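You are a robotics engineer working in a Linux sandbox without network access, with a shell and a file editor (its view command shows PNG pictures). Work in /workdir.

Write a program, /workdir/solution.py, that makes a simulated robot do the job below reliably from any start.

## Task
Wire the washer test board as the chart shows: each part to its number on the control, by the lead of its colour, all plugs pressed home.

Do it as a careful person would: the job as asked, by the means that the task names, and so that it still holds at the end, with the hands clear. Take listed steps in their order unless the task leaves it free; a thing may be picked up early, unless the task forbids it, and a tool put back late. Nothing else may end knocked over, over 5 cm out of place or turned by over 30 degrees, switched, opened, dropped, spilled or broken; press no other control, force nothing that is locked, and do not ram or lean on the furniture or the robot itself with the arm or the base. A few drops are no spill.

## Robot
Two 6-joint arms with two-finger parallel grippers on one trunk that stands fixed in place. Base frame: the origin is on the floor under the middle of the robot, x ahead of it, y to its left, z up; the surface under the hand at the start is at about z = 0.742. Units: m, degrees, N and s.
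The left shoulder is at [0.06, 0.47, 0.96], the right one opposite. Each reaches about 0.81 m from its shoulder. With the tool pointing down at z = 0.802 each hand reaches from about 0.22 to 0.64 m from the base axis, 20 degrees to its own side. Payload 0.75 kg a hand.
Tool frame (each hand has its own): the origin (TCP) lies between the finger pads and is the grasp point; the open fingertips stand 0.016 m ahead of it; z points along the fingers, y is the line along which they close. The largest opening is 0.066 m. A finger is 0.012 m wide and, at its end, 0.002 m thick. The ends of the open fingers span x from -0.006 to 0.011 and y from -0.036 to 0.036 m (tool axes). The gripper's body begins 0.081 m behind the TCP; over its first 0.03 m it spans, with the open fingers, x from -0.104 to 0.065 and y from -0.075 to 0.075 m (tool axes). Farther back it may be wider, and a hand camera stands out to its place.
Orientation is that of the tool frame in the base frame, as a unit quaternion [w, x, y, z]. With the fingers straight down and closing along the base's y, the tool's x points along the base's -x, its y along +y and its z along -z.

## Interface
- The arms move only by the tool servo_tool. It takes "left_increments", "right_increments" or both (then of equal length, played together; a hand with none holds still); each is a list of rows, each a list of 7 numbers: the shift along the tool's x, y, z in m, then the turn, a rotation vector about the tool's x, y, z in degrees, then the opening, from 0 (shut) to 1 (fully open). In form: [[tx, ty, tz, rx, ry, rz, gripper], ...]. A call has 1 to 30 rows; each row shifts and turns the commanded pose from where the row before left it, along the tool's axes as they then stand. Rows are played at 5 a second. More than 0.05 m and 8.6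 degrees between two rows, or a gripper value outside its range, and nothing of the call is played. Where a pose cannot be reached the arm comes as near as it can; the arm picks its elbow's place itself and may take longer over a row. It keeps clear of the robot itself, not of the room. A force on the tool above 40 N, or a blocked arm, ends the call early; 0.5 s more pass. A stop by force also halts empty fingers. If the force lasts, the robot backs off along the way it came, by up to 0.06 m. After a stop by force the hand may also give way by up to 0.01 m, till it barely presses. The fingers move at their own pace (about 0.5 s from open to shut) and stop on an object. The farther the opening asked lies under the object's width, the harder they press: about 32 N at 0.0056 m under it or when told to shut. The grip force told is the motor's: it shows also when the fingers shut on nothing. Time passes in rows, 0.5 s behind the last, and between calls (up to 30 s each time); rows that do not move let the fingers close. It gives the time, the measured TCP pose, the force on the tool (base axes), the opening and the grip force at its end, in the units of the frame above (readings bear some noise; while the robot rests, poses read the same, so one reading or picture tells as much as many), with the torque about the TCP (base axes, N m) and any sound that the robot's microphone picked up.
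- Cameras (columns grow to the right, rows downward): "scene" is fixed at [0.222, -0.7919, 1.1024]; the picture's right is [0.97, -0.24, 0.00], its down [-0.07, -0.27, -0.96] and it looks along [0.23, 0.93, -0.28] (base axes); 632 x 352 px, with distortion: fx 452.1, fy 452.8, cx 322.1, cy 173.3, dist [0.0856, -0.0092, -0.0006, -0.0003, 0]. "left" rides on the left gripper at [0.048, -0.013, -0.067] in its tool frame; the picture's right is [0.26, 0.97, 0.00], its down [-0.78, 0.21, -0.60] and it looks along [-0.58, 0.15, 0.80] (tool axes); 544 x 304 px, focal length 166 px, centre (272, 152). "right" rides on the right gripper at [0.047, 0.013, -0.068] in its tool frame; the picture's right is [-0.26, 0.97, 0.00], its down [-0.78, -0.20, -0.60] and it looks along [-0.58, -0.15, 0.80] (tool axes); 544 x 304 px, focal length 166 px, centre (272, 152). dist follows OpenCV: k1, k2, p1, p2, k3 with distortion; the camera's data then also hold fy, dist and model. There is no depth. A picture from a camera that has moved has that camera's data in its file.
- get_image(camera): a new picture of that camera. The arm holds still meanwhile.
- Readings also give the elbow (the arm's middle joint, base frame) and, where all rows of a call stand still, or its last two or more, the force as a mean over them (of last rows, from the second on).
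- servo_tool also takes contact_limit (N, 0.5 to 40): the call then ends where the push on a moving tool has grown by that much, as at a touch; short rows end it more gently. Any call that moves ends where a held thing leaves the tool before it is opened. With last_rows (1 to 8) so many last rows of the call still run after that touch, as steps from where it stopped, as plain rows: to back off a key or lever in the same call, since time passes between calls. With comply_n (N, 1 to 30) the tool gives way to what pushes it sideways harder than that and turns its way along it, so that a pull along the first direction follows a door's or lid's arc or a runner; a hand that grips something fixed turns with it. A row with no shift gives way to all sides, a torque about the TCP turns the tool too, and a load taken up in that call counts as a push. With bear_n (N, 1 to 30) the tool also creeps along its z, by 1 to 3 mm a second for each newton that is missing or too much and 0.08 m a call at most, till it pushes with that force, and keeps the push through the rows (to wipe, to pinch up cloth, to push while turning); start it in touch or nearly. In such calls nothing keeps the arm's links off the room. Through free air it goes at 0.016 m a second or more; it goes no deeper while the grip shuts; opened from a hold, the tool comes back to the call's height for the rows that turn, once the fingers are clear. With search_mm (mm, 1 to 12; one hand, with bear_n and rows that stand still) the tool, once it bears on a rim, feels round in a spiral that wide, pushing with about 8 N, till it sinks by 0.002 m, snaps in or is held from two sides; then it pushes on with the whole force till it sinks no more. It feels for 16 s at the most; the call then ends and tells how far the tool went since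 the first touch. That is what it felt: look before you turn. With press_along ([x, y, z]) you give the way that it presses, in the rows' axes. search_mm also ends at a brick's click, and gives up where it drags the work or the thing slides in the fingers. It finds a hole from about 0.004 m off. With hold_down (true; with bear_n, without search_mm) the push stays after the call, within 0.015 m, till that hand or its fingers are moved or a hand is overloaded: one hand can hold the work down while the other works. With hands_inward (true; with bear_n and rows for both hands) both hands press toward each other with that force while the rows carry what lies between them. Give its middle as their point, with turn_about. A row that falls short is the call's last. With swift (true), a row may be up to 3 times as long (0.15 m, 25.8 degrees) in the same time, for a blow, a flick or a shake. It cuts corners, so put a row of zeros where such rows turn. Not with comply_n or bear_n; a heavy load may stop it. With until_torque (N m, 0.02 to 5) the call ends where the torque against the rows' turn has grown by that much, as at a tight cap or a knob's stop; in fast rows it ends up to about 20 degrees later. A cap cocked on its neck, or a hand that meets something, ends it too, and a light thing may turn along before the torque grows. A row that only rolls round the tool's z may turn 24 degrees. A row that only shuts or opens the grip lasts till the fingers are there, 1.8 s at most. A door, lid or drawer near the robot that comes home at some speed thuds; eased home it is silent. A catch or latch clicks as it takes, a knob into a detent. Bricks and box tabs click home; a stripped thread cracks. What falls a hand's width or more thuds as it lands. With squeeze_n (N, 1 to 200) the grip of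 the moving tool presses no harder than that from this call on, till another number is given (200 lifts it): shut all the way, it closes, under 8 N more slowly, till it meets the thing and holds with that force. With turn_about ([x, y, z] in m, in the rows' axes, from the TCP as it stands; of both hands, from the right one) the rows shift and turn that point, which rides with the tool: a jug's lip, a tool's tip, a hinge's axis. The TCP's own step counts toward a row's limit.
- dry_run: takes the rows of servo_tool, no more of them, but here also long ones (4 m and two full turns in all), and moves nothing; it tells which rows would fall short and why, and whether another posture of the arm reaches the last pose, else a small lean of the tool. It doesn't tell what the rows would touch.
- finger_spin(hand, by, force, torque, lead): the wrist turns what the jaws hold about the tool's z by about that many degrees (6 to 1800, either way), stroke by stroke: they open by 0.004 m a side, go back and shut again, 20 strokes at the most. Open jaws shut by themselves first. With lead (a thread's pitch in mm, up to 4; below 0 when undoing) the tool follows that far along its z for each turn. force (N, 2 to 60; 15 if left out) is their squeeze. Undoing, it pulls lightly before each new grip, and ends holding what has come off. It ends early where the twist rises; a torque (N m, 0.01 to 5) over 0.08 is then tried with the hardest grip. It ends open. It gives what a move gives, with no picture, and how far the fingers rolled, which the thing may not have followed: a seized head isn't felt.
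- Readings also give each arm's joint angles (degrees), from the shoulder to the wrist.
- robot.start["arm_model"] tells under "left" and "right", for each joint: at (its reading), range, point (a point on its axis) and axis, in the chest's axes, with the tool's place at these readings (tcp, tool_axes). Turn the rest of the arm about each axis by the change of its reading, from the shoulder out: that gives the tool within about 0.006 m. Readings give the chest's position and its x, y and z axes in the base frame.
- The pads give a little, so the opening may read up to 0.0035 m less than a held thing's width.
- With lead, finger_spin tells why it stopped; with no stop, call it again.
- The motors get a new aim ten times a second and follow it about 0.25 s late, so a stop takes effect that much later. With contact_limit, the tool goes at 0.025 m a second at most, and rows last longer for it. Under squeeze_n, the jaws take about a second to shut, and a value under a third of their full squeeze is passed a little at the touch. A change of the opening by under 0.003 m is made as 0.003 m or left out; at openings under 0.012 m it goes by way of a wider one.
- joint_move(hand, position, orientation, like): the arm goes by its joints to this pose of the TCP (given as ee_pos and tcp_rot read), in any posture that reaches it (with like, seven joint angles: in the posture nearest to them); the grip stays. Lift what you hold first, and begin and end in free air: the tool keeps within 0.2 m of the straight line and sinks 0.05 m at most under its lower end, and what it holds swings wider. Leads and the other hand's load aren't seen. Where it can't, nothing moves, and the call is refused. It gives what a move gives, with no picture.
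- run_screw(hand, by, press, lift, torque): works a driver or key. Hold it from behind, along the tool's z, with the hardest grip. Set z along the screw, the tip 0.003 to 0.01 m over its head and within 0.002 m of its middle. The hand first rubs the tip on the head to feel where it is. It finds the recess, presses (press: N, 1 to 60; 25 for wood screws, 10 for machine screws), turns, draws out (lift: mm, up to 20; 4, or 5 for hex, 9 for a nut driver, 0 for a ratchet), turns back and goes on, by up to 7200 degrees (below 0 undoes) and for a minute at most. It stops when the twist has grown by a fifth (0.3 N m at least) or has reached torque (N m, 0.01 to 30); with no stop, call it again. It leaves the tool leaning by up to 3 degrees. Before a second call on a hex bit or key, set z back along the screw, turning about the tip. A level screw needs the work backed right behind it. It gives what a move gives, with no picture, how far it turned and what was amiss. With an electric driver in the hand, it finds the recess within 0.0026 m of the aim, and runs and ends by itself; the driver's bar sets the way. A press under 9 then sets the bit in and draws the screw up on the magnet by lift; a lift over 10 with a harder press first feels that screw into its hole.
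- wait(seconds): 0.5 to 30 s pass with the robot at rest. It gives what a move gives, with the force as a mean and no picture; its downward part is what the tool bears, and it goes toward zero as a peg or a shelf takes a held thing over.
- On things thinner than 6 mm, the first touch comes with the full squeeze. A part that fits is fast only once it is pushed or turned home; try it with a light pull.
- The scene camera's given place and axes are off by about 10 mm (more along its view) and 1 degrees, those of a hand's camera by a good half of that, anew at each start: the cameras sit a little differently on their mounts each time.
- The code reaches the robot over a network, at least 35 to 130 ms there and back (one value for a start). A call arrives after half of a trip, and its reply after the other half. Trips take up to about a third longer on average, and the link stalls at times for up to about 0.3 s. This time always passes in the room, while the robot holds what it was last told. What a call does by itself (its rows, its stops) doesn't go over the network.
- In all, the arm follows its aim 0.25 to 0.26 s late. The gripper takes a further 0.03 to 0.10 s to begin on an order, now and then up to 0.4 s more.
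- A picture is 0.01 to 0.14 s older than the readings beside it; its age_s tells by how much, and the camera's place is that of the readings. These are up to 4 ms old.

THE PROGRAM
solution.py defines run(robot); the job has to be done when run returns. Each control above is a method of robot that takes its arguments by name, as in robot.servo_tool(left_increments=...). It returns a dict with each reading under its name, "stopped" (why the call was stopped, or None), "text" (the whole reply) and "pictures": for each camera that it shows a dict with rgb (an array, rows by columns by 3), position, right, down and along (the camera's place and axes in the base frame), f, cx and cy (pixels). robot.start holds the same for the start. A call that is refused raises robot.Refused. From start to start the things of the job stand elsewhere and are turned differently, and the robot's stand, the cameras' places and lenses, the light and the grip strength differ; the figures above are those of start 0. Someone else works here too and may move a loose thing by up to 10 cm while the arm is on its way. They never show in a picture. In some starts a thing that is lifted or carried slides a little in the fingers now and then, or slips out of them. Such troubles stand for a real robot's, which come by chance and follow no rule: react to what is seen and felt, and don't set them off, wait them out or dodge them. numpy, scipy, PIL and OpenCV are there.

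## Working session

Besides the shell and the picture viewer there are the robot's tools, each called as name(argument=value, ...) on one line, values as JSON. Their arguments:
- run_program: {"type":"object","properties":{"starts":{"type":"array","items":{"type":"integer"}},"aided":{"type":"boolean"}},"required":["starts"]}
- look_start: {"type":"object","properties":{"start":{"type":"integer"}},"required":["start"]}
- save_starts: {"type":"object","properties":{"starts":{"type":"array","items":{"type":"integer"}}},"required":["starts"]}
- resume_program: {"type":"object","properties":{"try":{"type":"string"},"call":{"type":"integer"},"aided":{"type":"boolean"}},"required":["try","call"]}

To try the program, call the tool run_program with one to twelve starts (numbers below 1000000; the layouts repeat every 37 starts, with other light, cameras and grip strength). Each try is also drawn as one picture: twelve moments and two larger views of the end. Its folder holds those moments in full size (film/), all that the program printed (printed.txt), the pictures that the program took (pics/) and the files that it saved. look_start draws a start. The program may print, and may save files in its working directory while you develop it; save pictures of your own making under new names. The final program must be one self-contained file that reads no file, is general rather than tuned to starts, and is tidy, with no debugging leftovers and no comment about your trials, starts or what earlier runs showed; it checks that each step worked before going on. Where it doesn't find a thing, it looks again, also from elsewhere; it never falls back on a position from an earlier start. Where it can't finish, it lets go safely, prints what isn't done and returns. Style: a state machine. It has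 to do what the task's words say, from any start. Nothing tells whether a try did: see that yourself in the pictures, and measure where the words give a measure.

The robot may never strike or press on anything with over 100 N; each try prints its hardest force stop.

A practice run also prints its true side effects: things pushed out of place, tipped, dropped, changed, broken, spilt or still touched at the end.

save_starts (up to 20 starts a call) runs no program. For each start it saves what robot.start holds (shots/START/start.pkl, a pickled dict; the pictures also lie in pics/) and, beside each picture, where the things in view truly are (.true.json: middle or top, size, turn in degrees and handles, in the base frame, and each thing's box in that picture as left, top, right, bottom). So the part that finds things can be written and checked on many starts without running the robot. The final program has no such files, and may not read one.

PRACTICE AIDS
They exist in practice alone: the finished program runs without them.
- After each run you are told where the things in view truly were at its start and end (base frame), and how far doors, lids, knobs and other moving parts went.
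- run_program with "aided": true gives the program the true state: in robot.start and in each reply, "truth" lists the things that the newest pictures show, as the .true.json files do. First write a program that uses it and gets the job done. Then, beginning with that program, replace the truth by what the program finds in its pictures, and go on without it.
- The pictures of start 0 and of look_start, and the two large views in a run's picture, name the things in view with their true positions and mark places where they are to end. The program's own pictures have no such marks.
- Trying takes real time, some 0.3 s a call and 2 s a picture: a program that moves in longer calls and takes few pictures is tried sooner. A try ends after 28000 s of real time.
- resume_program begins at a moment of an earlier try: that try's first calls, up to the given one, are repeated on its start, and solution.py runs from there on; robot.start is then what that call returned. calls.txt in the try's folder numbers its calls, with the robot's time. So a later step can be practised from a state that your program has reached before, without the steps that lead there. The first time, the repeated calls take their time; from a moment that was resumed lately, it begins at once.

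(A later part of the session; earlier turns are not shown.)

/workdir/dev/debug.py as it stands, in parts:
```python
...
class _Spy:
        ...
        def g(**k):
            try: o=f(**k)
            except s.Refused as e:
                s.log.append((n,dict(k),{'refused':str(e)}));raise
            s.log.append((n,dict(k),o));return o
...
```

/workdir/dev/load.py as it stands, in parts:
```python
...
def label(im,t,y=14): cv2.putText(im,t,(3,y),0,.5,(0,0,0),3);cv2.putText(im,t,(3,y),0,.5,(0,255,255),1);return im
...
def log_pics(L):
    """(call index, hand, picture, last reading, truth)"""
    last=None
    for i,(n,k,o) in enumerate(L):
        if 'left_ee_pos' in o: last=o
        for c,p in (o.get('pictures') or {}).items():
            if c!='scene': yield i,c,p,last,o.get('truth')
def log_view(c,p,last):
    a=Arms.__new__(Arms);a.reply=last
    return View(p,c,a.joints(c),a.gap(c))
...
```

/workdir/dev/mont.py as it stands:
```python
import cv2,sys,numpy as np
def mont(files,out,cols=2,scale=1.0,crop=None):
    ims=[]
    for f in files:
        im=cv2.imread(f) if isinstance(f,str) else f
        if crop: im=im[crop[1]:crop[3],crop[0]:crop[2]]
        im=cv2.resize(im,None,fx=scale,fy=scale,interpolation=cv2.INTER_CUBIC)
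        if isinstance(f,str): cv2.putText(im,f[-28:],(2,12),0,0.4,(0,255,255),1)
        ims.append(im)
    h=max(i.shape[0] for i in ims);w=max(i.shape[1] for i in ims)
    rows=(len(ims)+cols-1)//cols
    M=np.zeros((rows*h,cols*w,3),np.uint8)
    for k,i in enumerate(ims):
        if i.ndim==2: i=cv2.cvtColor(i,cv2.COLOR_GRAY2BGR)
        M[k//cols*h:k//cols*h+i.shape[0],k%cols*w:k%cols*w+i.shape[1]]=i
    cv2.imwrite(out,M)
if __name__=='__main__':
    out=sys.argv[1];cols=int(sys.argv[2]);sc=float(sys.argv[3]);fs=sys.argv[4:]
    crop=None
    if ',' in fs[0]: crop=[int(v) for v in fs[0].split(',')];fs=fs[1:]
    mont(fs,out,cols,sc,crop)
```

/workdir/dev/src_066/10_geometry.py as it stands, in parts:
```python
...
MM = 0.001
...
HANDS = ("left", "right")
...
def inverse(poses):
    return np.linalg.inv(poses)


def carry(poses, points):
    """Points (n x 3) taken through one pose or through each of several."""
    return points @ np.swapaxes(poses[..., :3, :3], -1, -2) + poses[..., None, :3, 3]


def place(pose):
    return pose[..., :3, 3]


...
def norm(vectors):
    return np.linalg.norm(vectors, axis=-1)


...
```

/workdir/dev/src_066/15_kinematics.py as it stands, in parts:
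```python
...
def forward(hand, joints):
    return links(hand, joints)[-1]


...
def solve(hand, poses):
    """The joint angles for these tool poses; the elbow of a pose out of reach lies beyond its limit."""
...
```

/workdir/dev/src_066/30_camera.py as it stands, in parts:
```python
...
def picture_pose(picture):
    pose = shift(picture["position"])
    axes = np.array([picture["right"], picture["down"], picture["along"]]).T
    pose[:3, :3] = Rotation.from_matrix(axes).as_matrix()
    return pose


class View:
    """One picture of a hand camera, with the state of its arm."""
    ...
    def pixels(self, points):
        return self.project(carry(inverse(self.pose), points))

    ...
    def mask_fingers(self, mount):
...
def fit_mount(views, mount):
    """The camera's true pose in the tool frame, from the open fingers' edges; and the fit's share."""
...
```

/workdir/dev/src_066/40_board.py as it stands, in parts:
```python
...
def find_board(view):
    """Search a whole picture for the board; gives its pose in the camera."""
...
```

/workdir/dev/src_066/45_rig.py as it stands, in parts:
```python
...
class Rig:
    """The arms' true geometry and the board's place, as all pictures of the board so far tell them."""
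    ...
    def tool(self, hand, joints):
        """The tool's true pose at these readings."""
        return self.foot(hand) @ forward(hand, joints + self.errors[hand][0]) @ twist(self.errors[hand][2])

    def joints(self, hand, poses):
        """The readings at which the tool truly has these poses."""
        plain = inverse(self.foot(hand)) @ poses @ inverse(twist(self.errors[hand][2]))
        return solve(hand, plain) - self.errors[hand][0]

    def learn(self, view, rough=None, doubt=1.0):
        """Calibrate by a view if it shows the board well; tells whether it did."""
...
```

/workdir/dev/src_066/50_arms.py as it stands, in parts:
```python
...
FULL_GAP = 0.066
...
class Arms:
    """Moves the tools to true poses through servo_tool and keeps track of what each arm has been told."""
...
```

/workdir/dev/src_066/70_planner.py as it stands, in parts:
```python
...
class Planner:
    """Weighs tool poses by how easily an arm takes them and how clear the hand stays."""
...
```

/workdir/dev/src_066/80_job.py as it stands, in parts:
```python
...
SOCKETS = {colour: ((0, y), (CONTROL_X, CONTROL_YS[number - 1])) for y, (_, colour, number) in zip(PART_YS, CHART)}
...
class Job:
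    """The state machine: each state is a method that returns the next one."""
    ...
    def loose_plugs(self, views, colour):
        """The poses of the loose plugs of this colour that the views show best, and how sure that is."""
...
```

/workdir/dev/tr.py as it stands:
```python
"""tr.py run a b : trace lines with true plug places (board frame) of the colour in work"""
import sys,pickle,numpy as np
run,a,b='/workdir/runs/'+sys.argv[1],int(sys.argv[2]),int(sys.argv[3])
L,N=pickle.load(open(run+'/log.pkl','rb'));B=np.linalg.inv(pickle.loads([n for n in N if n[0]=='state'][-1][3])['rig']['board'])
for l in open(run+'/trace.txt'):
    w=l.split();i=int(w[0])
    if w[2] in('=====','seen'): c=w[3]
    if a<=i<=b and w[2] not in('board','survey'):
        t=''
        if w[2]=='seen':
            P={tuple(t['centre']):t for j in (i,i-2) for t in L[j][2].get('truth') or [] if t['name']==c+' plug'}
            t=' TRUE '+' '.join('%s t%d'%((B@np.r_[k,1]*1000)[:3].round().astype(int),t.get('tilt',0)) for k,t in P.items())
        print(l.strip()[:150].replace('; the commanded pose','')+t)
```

```bash
cd /workdir && rm /tmp/held3_old.pkl /tmp/held5.pkl; cat > dev/nolog.py <<'E'
"""rebuild rig and views from the pics folder of a run without a log (open hands only)"""
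exec(open('/workdir/dev/load.py').read())
def nolog(run):
    L,N=pickle.load(open('/workdir/runs/066_start259/log.pkl','rb'))
    told={}
    for i,c,p,last,tr in log_pics(L):
        if c not in told and i>0:
            a=Arms.__new__(Arms);a.reply=last;told[c]=inverse(forward(c,a.joints(c)))@picture_pose(p)
    F=[f for f in sorted(glob.glob(f'/workdir/runs/{run}/pics/*.png'),key=lambda f:int(f.split('/')[-1].split('_')[0])) if 'scene' not in f and '/000_' not in f]
    rig=Rig()
    def view(f):
        if isinstance(f,int): f=[g for g in F if int(g.split('/')[-1].split('_')[0])==f][0]
        h=f.split('_')[-1][:-4];p=json.load(open(f[:-3]+'json'));p['rgb']=cv2.imread(f)[...,::-1]
        v=View(p,h,solve(h,picture_pose(p)@inverse(told[h])),FULL_GAP);v.index=f.split('/')[-1][:-4]
        if h in rig.mount: v.pose=rig.tool(h,v.joints)@rig.mount[h];v.mask_fingers(rig.mount[h])
        return v
    for h in HANDS:
        G=[f for f in F if h in f][:12]
        rig.mount[h],s=fit_mount([view(f) for f in G[:3]],told[h]);v=view(G[3]);rig.learn(v,find_board(v))
        for f in G[4:]: rig.learn(view(f),doubt=4)
    job=Job.__new__(Job);job.rig=rig;job.arms=Arms.__new__(Arms);job.arms.rig=rig;job.seated=set();job.plan=Planner(job.arms,job.seated);job.misses=[]
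    return job,view,F
def note(*a): print(*[x.round().astype(int) if isinstance(x,np.ndarray) else x for x in a])
E
cat > /tmp/t.py <<'E'
exec(open('/workdir/dev/nolog.py').read())
import resource
job,view,F=nolog('066_start267');print(place(job.rig.board),[len(s) for s in job.rig.sightings.values()])
print(carry(inverse(job.rig.board),np.array([[0.375,0.394,0.751],[0.298,-0.239,0.757]]))/MM)
job.seated.update(s for c in SOCKETS for s in SOCKETS[c]);job.seated-={SOCKETS['yellow'][1],SOCKETS['black'][1]}
for k in range(-30,0,3):
    V=[view(f) for f in F[k:][:3]];t=time.time();job.loose_plugs(V,'yellow');print(V[0].index,'%.1f s'%(time.time()-t),resource.getrusage(0).ru_maxrss//1024)
E
python3 /tmp/t.py
```

```text
[0.308 0.068 0.791] [9, 9]
[[  56.189  327.723  -40.068]
 [   0.686 -307.523  -34.068]]
seen yellow [ 52 330 -38  61] [ 53 327 -40  39] [ 52 332 -35  37] [ 52 332 -35  35] [ 51 334 -33  26]
658_left 2.1 s 246
seen yellow [ 53 331 -39  66] [ 53 328 -37  36] [ 53 331 -37  37] [ 51 332 -34  32] [  2 134  13  18]
664_left 2.2 s 246
seen yellow [ 53 329 -38  50] [ 54 332 -35  62] [ 57 342 -17  38] [ 51 329 -38  24] [ 55 336 -15  22]
670_left 1.4 s 246
seen yellow [ 42 140 -27  23] [ 21 114 -25  19] [ 26 114 -34   5] [ 41 143 -27  24] [  3 125 -30  27]
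676_left 2.2 s 246
seen yellow [ -9 124 -19  33] [-12 119 -29  29] [-11 127 -12  31] [-11 126 -21  27] [326 240 -14  20]
682_left 1.1 s 246
seen yellow [ 15 114 -24  26] [ 17 112 -30  26] [ 30 136 -32  17]
688_left 1.6 s 246
695_right 0.4 s 246
702_right 0.2 s 246
708_right 0.2 s 246
714_right 0.2 s 246
```

```bash
cd /workdir && python3 dev/tr.py 066_start273 192 208 | cut -c1-200; python3 - <<'E'
import pickle
L,N=pickle.load(open('/workdir/runs/066_start273/log.pkl','rb'))
for i,(n,k,o) in enumerate(L):
    if 'out of reach' in o.get('text',''): print(i,o['text'][:900],[k for k in k],L[i-2][2].get('left_joint angles'),L[i-2][2].get('right_joint angles'))
E
python3 dev/tr.py 066_start274 560 690 | cut -c1-200
```

```text
192 t342 ===== blue (134.7, -52) right
199 t352 seen blue [-89 242 -40 75] [-137 243 -41 49] [-89 242 -39 42] [-137 250 -42 23] [-86 243 -44 32] TRUE [-91 242 -39] t90 [-139  244  -39] t90
201 t356 pick left 0.776 1.11 [-88 242 -40] [57 -2.4 -0.4] [-138 12.0 106]
203 t357 pick left 0.785 1.13 [-88 242 -39] [57 -2.3 0.4] [-138 12.0 106]
205 t360 STOP out of reach
205 t360 MISHAP pick a pose was out of reach
208 t372 ===== blue (134.7, -52) right
205 time: 360.0
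left_ee_pos: [0.2444, 0.2461, 0.7612]
left_tcp_rot: [-0.141, 0.727, 0.669, 0.063]
left_contact_force: [-0.3, -0.4, 2.3]
left_ft_torque: [0.11, 0.03, 0.03]
left_finger_gap: 0.0288
left_gripper_force: 0.0
left_joint angles: [54.2, 26.1, 0.0, 121.1, -6.9, 50.1, -35.4]
left_elbow: [0.169, 0.32, 1.203]
left hand out of reach, approached as far as the arm can: row 1 (row 1: the arm would meet the robot's body; short by 0.011 m and 0.0 degrees)
right_ee_pos: [0.295, -0.3816, 1.0187]
right_tcp_rot: [-0.005, 0.022, 1.0, -0.007]
right_contact_force: [3.8, 2.6, 1.4]
right_ft_torque: [-0.01, -0.1, -0.07]
right_finger_gap: 0.032
right_gripper_force: 0.1
right_joint angles: [21.0, -19.2, 0.0, 117.7, -0.5, 82.4, 23.6]
right_elbow: [0.0199, -0.4851, 1.263]
left joints allow a turn about the tool's z of: [140.0, -210.0]
chest position: [0.0002, -0.0001, 0.9602]
chest axes: [[1.0, 0.0, 0.0], [ ['left_increments'] None None
560 t984 ===== yellow (0, 144) left
566 t991 seen yellow [225 228 -41 73] [269 210 -41 70] [225 230 -39 37] [263 216 -33 60] [225 229 -41 45] TRUE [221 235 -39] t90 [265 217 -39] t90
568 t998 pick left 0.732 13 [225 228 -41] [-57 2.6 -2.1] [-102 -27 -117]
570 t1000 pick left 0.712 13.1 [225 229 -40] [-57 1.8 -3.2] [-102 -27 -117]
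576 t1006 straddle 0 [-0.4 2.0 1.0]
577 t1007 STOP stopped in row 1 (left hand): the force on the tool passed its limit at 40 N (the readings are from after the stop)
577 t1007 shut left 9.9 [6.7 5.3 17.7] 82.3 -30.4
578 t1009 MISHAP lift the plug has slipped out
581 t1022 ===== yellow (0, 144) left
587 t1028 seen yellow [238 224 -39 60] [266 213 -38 63] [238 225 -39 34] [232 230 -32 56] [236 222 -37 30] TRUE [234 229 -39] t90 [265 217 -39] t90
589 t1036 pick left 0.71 16.4 [238 222 -40] [57 -3.8 -1.6] [22 -80 25]
591 t1038 pick left 0.701 18.2 [238 223 -40] [57 -2.3 -2.6] [25 -80 29]
599 t1046 blocked [0.1 -0.7 2.6]
599 t1046 straddle 0 [-0.8 1.8 1.8]
600 t1048 shut left 0 [6.4 5.6 18.3] 82.7 -35.1
602 t1057 ===== yellow (0, 144) left
608 t1066 seen yellow [272 210 -39 56] [256 216 -36 48] [274 216 -39 40] [254 214 -39 36] [271 214 -40 40] TRUE [249 223 -39] t90 [270 215 -39] t90
614 t1077 seen yellow [268 214 -36 54] [253 216 -41 57] [252 218 -37 48] [268 213 -40 40] [261 220 -33 35] TRUE [249 223 -39] t90 [270 215 -39] t90
620 t1085 seen yellow [253 215 -42 63] [272 216 -38 43] [256 217 -41 41] [265 213 -45 27] [270 212 -42 31] TRUE [249 223 -39] t90 [270 215 -39] t90
632 t1104 seen yellow [258 216 -45 48] [255 220 -40 37] [270 216 -46 28] [270 209 -40 45] [264 215 -42 51] TRUE [249 223 -39] t90 [270 215 -39] t90
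660 t1150 pick left 0.667 27.6 [253 215 -42] [57 -3.4 -2.1] [29 -79 33]
662 t1152 pick left 0.683 26.3 [253 216 -41] [57 -2.9 -2.4] [29 -79 33]
668 t1160 blocked [0.2 -2.1 2.8]
668 t1160 straddle 0 [-2.3 2.2 1.6]
669 t1161 shut left 0 [4.7 7.3 18.6] 82.3 -40
671 t1172 ===== yellow (134.7, 52) left
677 t1181 seen yellow [299 206 -39 56] [278 209 -36 42] [283 214 -36 48] [295 208 -39 40] [298 208 -40 41] TRUE [275 215 -39] t90 [297 211 -39] t90
683 t1190 seen yellow [300 202 -41 58] [281 212 -38 43] [278 209 -40 38] [300 204 -41 38] [281 216 -34 43] TRUE [275 215 -39] t90 [297 211 -39] t90
689 t1200 seen yellow [296 207 -37 50] [279 207 -37 39] [281 215 -34 52] [290 207 -39 42] [229 274 4.4 37] TRUE [275 215 -39] t90 [297 211 -39] t90
```

```bash
cd /workdir && python3 dev/tr.py 066_start275 108 310 | cut -c1-190
```

```text
108 t218 ===== green (134.7, -104) right
114 t225 seen green [64 -283 -32 65] [61 -276 -29 19.6] [68 -297 -10.7 28] [49 -284 7.7 19.8] [66 -309 9.1 16.8] TRUE [  2 -65  13] t1 [  68 -276  -31] t73
116 t230 pick right 0.689 2.74 [63 -283 -32] [-28 -48 -15.1] [-52 -43 -90]
118 t231 pick right 0.689 2.58 [63 -283 -32] [-28 -48 -14.3] [-52 -43 -90]
121 t235 straddle 0 [0.9 0.4 0.2]
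122 t236 shut right 10.8 [7.8 0.5 13.4] 60 -80.1
124 t237 held right 0.606 59.3 [8.4 13.7] 56.4 moved 89.6 [0.6 0.3] -3.62
124 t237 meet 3.24 [26 -0.5 217] [0.1 -1.0 0.0] 0.202 [42 6.3 100 36 47 116] [44 36 84 98 64 -36] [26 29 100 96 88 136]
129 t253 held left right 0.688 147 [11.0 11.3] 101 moved -90 [2.6 -2.4] 44.6
130 t260 blocked [17.5 11.3 -11.0]
134 t262 held left right 0.542 114 [10.4 11.3] 105 moved -89.9 [-0.7 0.0] 3.73
140 t270 shut left 16.8 [0.8 -1.4 23] 165 0.159
142 t273 STOP stopped in row 4 (right hand): the arm was blocked (hand on the other arm) is now the measured one
142 t273 MISHAP hand_over stopped in row 4 (right hand): the arm was blocked (hand on the other arm) is now the measured one
145 t277 STOP stopped in row 3 (right hand): the force on the tool passed its limit at 40 N (the readings are from after the stop) (hand on the other 
145 t277 MISHAP recover stopped in row 3 (right hand): the force on the tool passed its limit at 40 N (the readings are from after the stop) (hand on 
151 t288 ===== green (134.7, -104) right
157 t296 seen green [-21 -146 8.3 29] [-86 9.1 -39 52] [12.4 -46 -9.8 32] [15.1 -47 -25 32] [20 -33 -30 31] TRUE [  2 -66  13] t2 [-85  12 -35] t86
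163 t305 seen green [-86 6.3 -30 44] [4.1 -51 -29 22] [4.0 -53 -27 27] [21 -79 -28 31] [55 -84 -30 30] TRUE [  2 -66  13] t2 [-85  12 -35] t86
169 t313 seen green [-21 -143 7.1 28] [-20 -140 6.2 37] TRUE [  2 -66  13] t2 [-85  12 -35] t86
176 t324 seen green [-83 1.0 -37 54] [-82 17.1 -22 45] [-84 -0.8 -39 42] [-83 4.3 -39 40] [-85 11.9 -29 32] TRUE [  2 -66  13] t2 [-85  12 -35] t86
183 t335 seen green [-19.9 -139 7.8 37] TRUE [  2 -66  13] t2 [-85  12 -35] t86
189 t343 seen green [8.3 -62 -21 2.5] [-41 -86 5.4 38] [-93 13.3 -40 42] [-50 -134 -18.7 37] [-39 -29 -27 29] TRUE [  2 -66  13] t2 [-85  12 -35] t86
196 t354 seen green [-86 6.3 -35 70] [-84 8.1 -33 69] [-87 4.4 -38 42] [-82 1.6 -33 34] [-85 6.5 -35 42] TRUE [  2 -66  13] t2 [-85  12 -35] t86
203 t366 seen green [-28 -169 11.5 22] TRUE [  2 -66  13] t2 [-85  12 -35] t86
222 t390 seen green [322 438 10.6 27] [326 433 9.0 37] [316 432 13.1 39] [323 432 11.6 11.8] [328 428 11.2 7.5] TRUE [  2 -66  13] t2 [-85  12 -35] t86
231 t405 pick right 0.736 2.44 [-86 6.6 -35] [-0.7 -57 -6.2] [-52 -62 -68]
233 t406 pick right 0.744 2.6 [-85 6.9 -35] [-0.4 -57 -5.2] [-52 -62 -68]
235 t409 blocked [4.2 -0.7 9.6]
235 t409 straddle 0 [1.4 -1.1 10.3]
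237 t412 blocked [-2.3 7.9 9.8]
237 t412 straddle -0.018 [-9.3 -1.8 8.7]
239 t415 straddle 0.03 [0.2 -0.9 0.9]
240 t417 blocked [-7.9 5.1 -0.8]
241 t418 shut right 10.8 [-1.3 2.7 9.4] 75.1 79.8
243 t420 held right 0.564 59.1 [-1.0 11.2] 77.3 moved -90 [0.2 1.8] 2.21
243 t420 meet 2.96 [70 -25 215] [0.1 -1.0 0.2] 0.203 [42 13.4 85 16.7 58 136] [43 44 77 111 64 45] [22 35 97 102 92 129]
244 t426 STOP stopped in row 14 (right hand): the arm was blocked is now the measured one
244 t426 MISHAP meet stopped in row 14 (right hand): the arm was blocked is now the measured one
244 t426 meet 2.85 [51 -38 219] [0.1 -1.0 0.1] 0.199 [43 11.0 87 14.5 62 136] [47 44 79 119 63 40] [20 30 101 98 92 132]
245 t428 STOP stopped in row 4 (right hand): the arm was blocked is now the measured one
245 t428 MISHAP meet stopped in row 4 (right hand): the arm was blocked is now the measured one
245 t428 meet 2.79 [62 -15.4 215] [0.2 -1.0 0.2] 0.204 [45 13.2 85 13.8 57 137] [44 42 82 115 64 38] [23 34 96 100 91 129]
247 t435 STOP stopped in row 18 (left hand): the force on the tool passed its limit at 52 N (the readings are from after the stop)
247 t435 MISHAP hand_over stopped in row 18 (left hand): the force on the tool passed its limit at 52 N (the readings are from after the stop); the co
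254 t458 ===== green (134.7, -104) right
260 t465 seen green [163 -205 -37 68] [164 -204 -38 43] [163 -206 -37 34] [165 -205 -35 32] [166 -204 -36 36] TRUE [  2 -66  13] t3 [ 167 -196  -35] t108
262 t473 pick right 0.717 0.94 [163 -206 -36] [55 3.4 15.9] [0.0 -82 0.0]
264 t474 pick right 0.727 0.762 [162 -206 -35] [55 2.2 14.3] [-0.0 -75 0.0]
266 t477 straddle 0 [-0.5 -0.1 0.3]
267 t479 shut right 17 [7.3 -0.1 11.5] 74.9 0.284
269 t480 held right 0.667 81.4 [7.2 12.2] 72.5 moved 0.131 [-0.1 0.7] -2.43
269 t480 meet 2.29 [88 -52 209] [1.0 -0.1 0.3] 0.201 [29 17.6 84 39 67 110] [47 43 75 115 49 55] [18.5 23 107 98 72 57]
273 t488 held left right 0.654 143 [5.1 12.2] 109 moved 0.065 [-2.1 -0.0] 36.2
274 t495 blocked [-1.4 2.8 -15.5]
278 t497 held left right 0.633 132 [5.0 12.2] 109 moved 0.00018 [-0.1 0.1] 0.733
281 t501 shut left 16.8 [-0.1 0.6 24] 165 0.195
286 t508 held left right 0.682 112 [-2.3 25] 152 moved 0.00967 [-2.2 1.9] -12.7
291 t514 shut right 17.3 [4.6 1.1 14.1] 25 -0.0517
295 t516 held left right 0.686 119 [4.1 14.4] 26.1 moved -0.102 [-0.5 0.3] 1.1
297 t527 STOP stopped in row 28 (right hand): the arm was blocked is now the measured one
297 t527 MISHAP carry stopped in row 28 (right hand): the arm was blocked is now the measured one
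297 t527 meet 1.41 [56 47 182] [1.0 0.3 0.1] 0.201 [32 30 89 83 67 50] [38 36 83 83 68 -34] [32 31 89 84 68 49]
298 t533 STOP stopped in row 7 (right hand): the held thing left the tool is now the measured one
298 t533 MISHAP meet stopped in row 7 (right hand): the held thing left the tool is now the measured one
301 t538 ===== blue (134.7, -52) right
307 t545 seen blue [-96 299 -39 73] [-52 282 -39 74] [-96 300 -38 33] [-95 300 -40 33] [-52 283 -38 38] TRUE [-99 304 -39] t90 [-54 287 -39] t90
309 t549 pick left 0.784 0.698 [-52 282 -39] [57 -2.4 -0.3] [-138 12.0 106]
```

```bash
cd /workdir && cat dev/pic.py | head -20; python3 dev/pic.py view/p1.png 3 1 0,0,544,304 066_start275:110 066_start275:112 066_start275:114 066_start275:128 066_start275:129 066_start275:192 066_start275:256 066_start275:258 066_start275:272 066_start275:273 066_start275:294 066_start275:295
```

```text
"""pic.py out cols scale crop run:idx ... : raw pictures by log index (last picture at or before idx)"""
exec(open('/workdir/dev/load.py').read())
out,cols,s,crop=sys.argv[1],int(sys.argv[2]),float(sys.argv[3]),[int(v) for v in sys.argv[4].split(',')];ims=[];C={}
for a in sys.argv[5:]:
    if ':' in a: run,a=a.split(':')
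    if run not in C: C={run:pickle.load(open(f'runs/{run}/log.pkl','rb'))[0]}
    L=C[run];i=int(a)
    while not L[i][2].get('pictures'): i-=1
    c,p=list(L[i][2]['pictures'].items())[-1];im=cv2.imdecode(p['rgb'],1)[crop[1]:crop[3],crop[0]:crop[2],::-1]
    im=((im/255)**.7*255).astype(np.uint8)
    ims.append(label(cv2.resize(im,None,fx=s,fy=s,interpolation=cv2.INTER_CUBIC),f'{run[9:]}:{i} {c[0]}'))
mont(ims,out,cols)
```

View /workdir/view/p1.png

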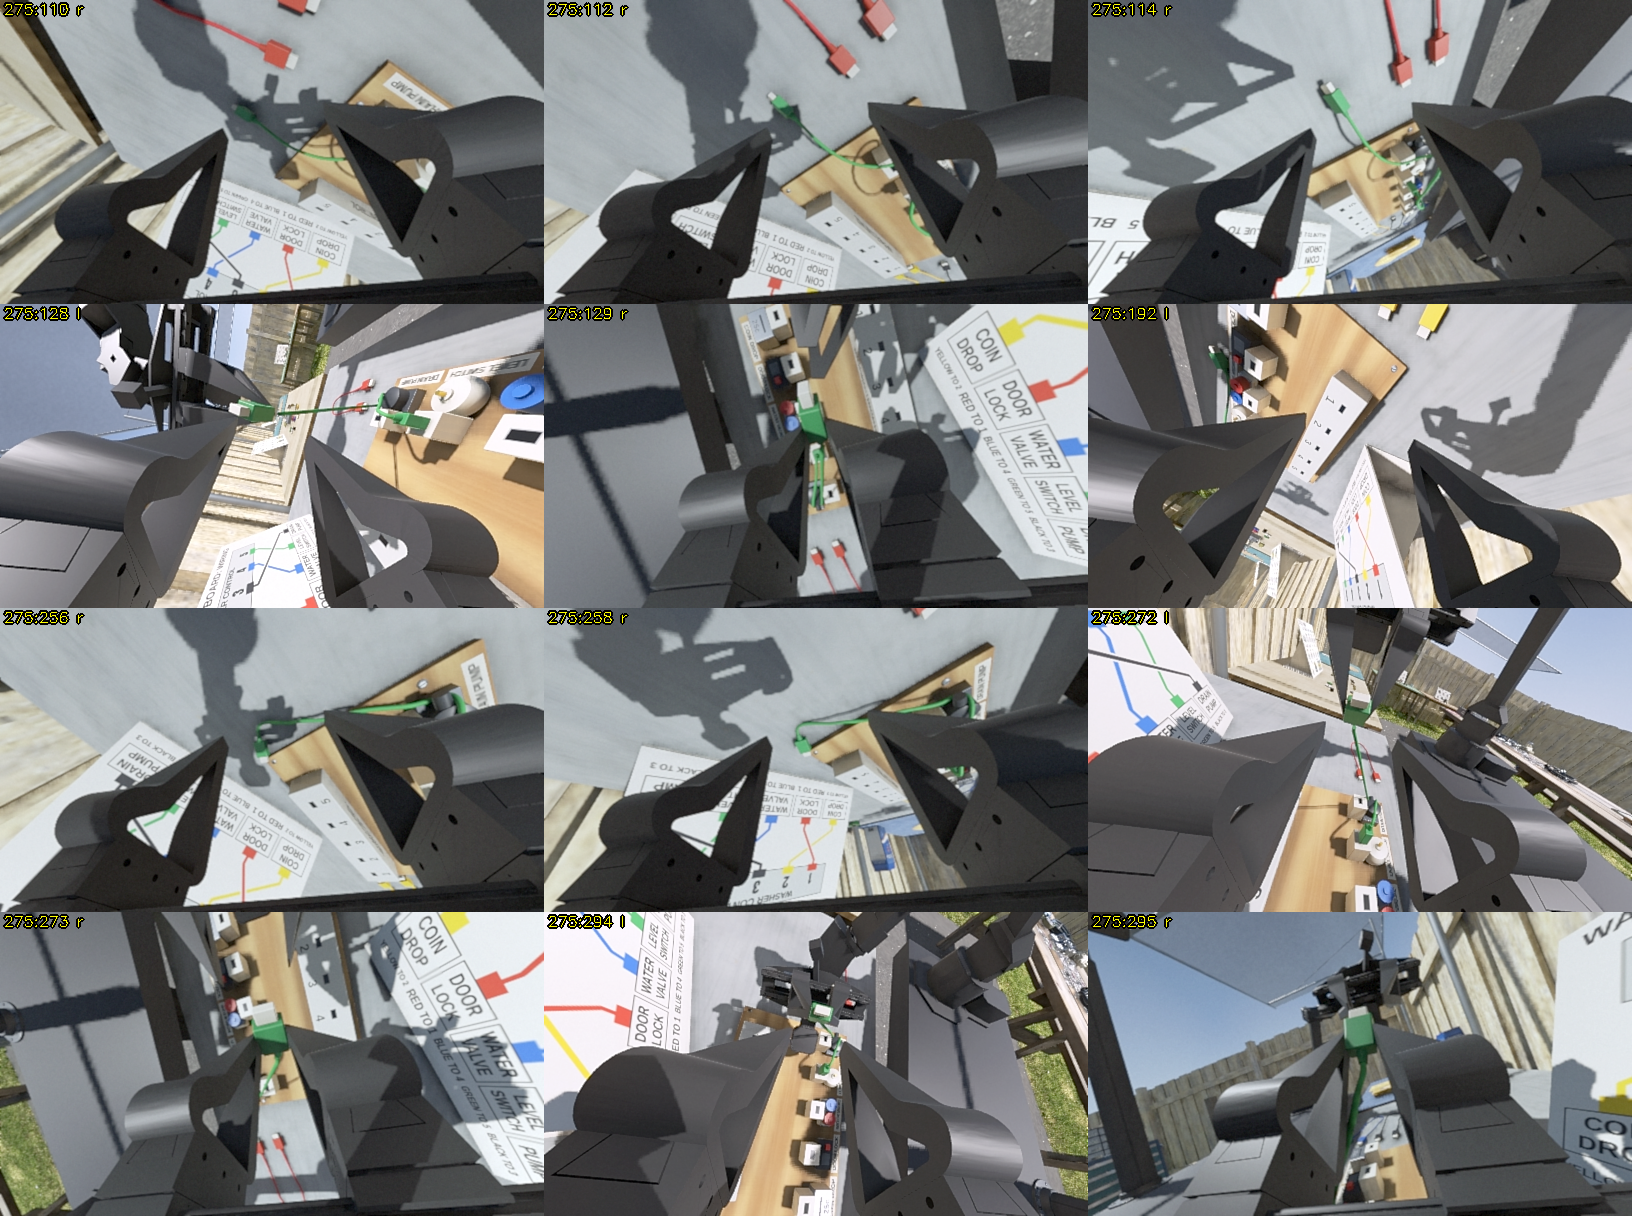

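View /workdir/runs/066_start275/film.png

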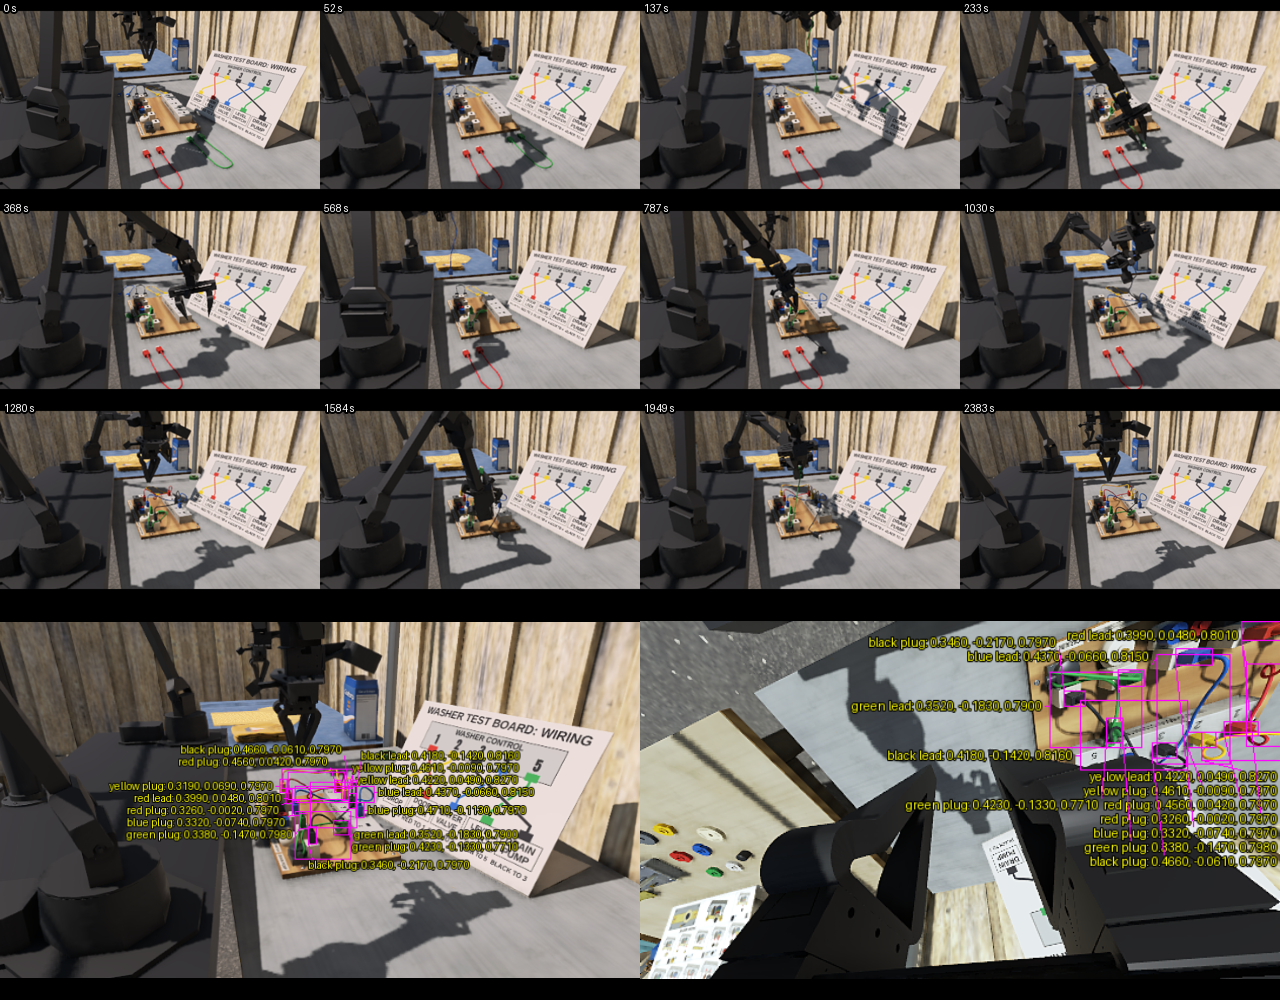

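```bash
cd /workdir && python3 dev/tr.py 066_start275 80 108 | cut -c1-150; cat > dev/zoom.py <<'E'
"""zoom.py run out cols half scale X,Y,Z idx... : crops round a board-frame point"""
exec(open('/workdir/dev/load.py').read())
run,out,cols,half,s=sys.argv[1],sys.argv[2],int(sys.argv[3]),float(sys.argv[4]),int(sys.argv[5]);P=np.array(eval(sys.argv[6]))*MM
L,N=pickle.load(open(f'runs/{run}/log.pkl','rb'));rig=Rig();vars(rig).update(pickle.loads([n for n in N if n[0]=='state'][-1][3])['rig']);ims=[]
for i,c,p,last,tr in log_pics(L):
    if str(i) in sys.argv[7:]:
        p['rgb']=cv2.imdecode(p['rgb'],1);v=log_view(c,p,last);v.pose=rig.tool(c,v.joints)@rig.mount[c];W=carry(rig.board,P[None]);px=v.pixels(W)[0]
        h=half*MM*v.focal/carry(inverse(v.pose),W)[0,2];M=np.array([[s/2/h,0,s/2-px[0]*s/2/h],[0,s/2/h,s/2-px[1]*s/2/h]])
        ims.append(label(cv2.warpAffine(((p['rgb'][...,::-1]/255)**.6*255).astype(np.uint8),M,(s,s),flags=cv2.INTER_CUBIC),f'{i} {c[0]}'))
mont(ims,out,cols)
E
python3 dev/zoom.py 066_start275 view/p1.png 4 75 400 "(-15,-125,-10)" 31 33 35 37 39 43 45 104 105 112 114 116 128 272
```

```text
81 t141 held left right 0.747 133 [5.4 17.0] 27 moved 0.0522 [0.4 2.2] -0.293
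89 t170 held right 0.581 55.7 [4.9 17.7] 25.8 moved -0.156 [-0.6 0.8] -1.25
94 t175 hover [-0.4 -0.3 -4.0 0.2 0.1 0.3] [58 19.3 116 -33 34 87]
95 t176 pressed 2 False [-0.8 1.8 1.0 -0.3 -0.3 -0.5] [-1.7 -0.8 11.4]
96 t177 pressed 9 False [-0.7 1.9 1.2 -0.2 -0.4 -0.6] [-1.7 -2.0 15.3]
97 t180 pressed 9 False [-0.7 1.9 1.2 -0.1 -0.5 -0.6] [-1.4 -2.0 14.1]
100 t199 STOP stopped in row 1 (right hand): the force on the tool changed by as much as was asked now lies on the row's line, as 
100 t199 pressed 9 search False [-1.0 -0.0 5.2 -0.7 -1.7 -1.8] [-2.1 -1.2 4.4]
101 t199 held right 0.488 47.3 [5.2 16.9] 25.7 moved -0.0384 [0.4 -0.8] -0.0896
102 t203 pressed 12 True [-0.6 -0.1 9.3 -0.1 -0.1 -0.4] [2.5 1.2 11.6]
103 t206 pressed 18 True [-1.0 -0.1 9.7 0.0 -0.3 -0.5] [-4.7 -3.2 27]
106 t209 seat (0, -72) 0.385 0.654
108 t218 ===== green (134.7, -104) right
```

View /workdir/view/p1.png

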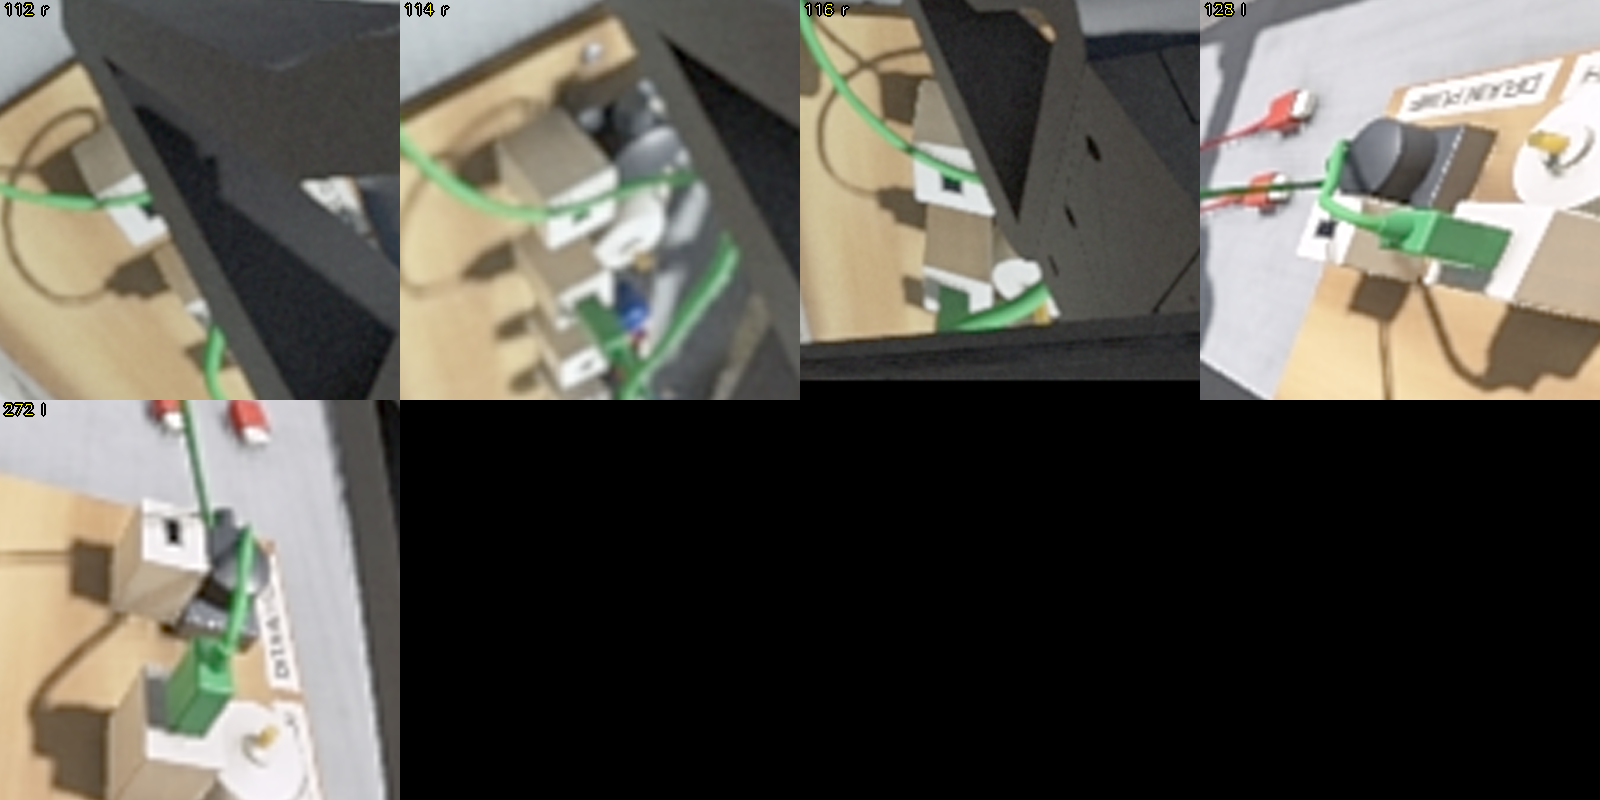

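```bash
cd /workdir && cat > /tmp/t.py <<'E'
exec(open('/workdir/dev/load.py').read())
import re
for d in ('066_start275','066_start259'):
    L,N=pickle.load(open(f'runs/{d}/log.pkl','rb'));D=[]
    for n,k,o in L:
        for c in SOCKETS:
            P=[t['centre'] for t in o.get('truth') or [] if t['name']==c+' plug']
            if len(P)==2: D.append(norm(np.subtract(*P)))
    print(np.sort(D)[-40::4])
# pivots seen at the first two-camera look after a meet
R=[]
for f in sorted(glob.glob('runs/0[56]*/trace.txt')):
    T=open(f).read().splitlines()
    for a,b in zip(T,T[1:]):
        if '=====' in a: sock=a.split('=====')[1]
        if ' meet ' in a and ' held left right' in b: R.append((abs(float(b.split()[-1])),f[5:17],b.split()[0],sock))
print(len(R),np.percentile([r[0] for r in R],[50,90,95,98]))
for r in sorted(R)[::-1][:22]: print(r)
E
python3 /tmp/t.py; python3 - <<'E'
import pickle
L,N=pickle.load(open('/workdir/runs/066_start275/log.pkl','rb'))
print([(i,k['camera'][0]) for i,(n,k,o) in enumerate(L[:50]) if n=='get_image'])
E
python3 dev/zoom.py 066_start275 view/p1.png 2 210 800 "(-25,0,-15)" 11 13 34 36
```

```text
[0.349 0.349 0.349 0.35  0.35  0.35  0.35  0.352 0.355 0.356]
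[0.343 0.343 0.348 0.348 0.348 0.348 0.348 0.361 0.365 0.365]
619 [ 1.94   6.398  8.772 20.908]
(49.1, '060_start192', '371', ' black (134.7, 0) left')
(44.6, '066_start275', '129', ' green (134.7, -104) right')
(44.5, '066_start275', '1037', ' green (134.7, -104) right')
(42.3, '066_start275', '1119', ' green (134.7, -104) right')
(42.3, '051_start157', '642', ' red (0, 72) left')
(38.8, '065_start282', '66', ' green (0, -72) right')
(36.2, '066_start275', '273', ' green (134.7, -104) right')
(34.8, '066_start275', '874', ' green (134.7, -104) right')
(34.6, '060_start192', '345', ' black (134.7, 0) left')
(29.7, '051_start165', '431', ' red (0, 72) left')
(26.7, '066_start271', '280', ' black (0, -144) right')
(22.6, '060_start192', '332', ' black (134.7, 0) left')
(21.7, '060_start202', '494', ' red (134.7, 104) left')
(19.5, '065_start291', '162', ' green (134.7, -104) right')
(19.5, '064_start250', '498', ' yellow (0, 144) left')
(18.4, '065_start282', '123', ' green (134.7, -104) right')
(15.4, '051_start162', '556', ' red (134.7, 104) left')
(15.2, '065_start266', '631', ' red (134.7, 104) left')
(15.0, '051_start158', '290', ' black (0, -144) right')
(14.6, '066_start271', '502', ' red (134.7, 104) left')
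(14.1, '051_start158', '510', ' yellow (0, 144) left')
(13.3, '060_start198', '296', ' black (0, -144) right')
[(2, 'l'), (4, 'l'), (6, 'l'), (7, 'l'), (9, 'l'), (11, 'l'), (13, 'l'), (15, 'l'), (17, 'l'), (19, 'l'), (21, 'l'), (23, 'l'), (25, 'r'), (27, 'r'), (29, 'r'), (30, 'r'), (32, 'r'), (34, 'r'), (36, 'r'), (38, 'r'), (40, 'r'), (42, 'r'), (44, 'r'), (46, 'r'), (49, 'r')]
```

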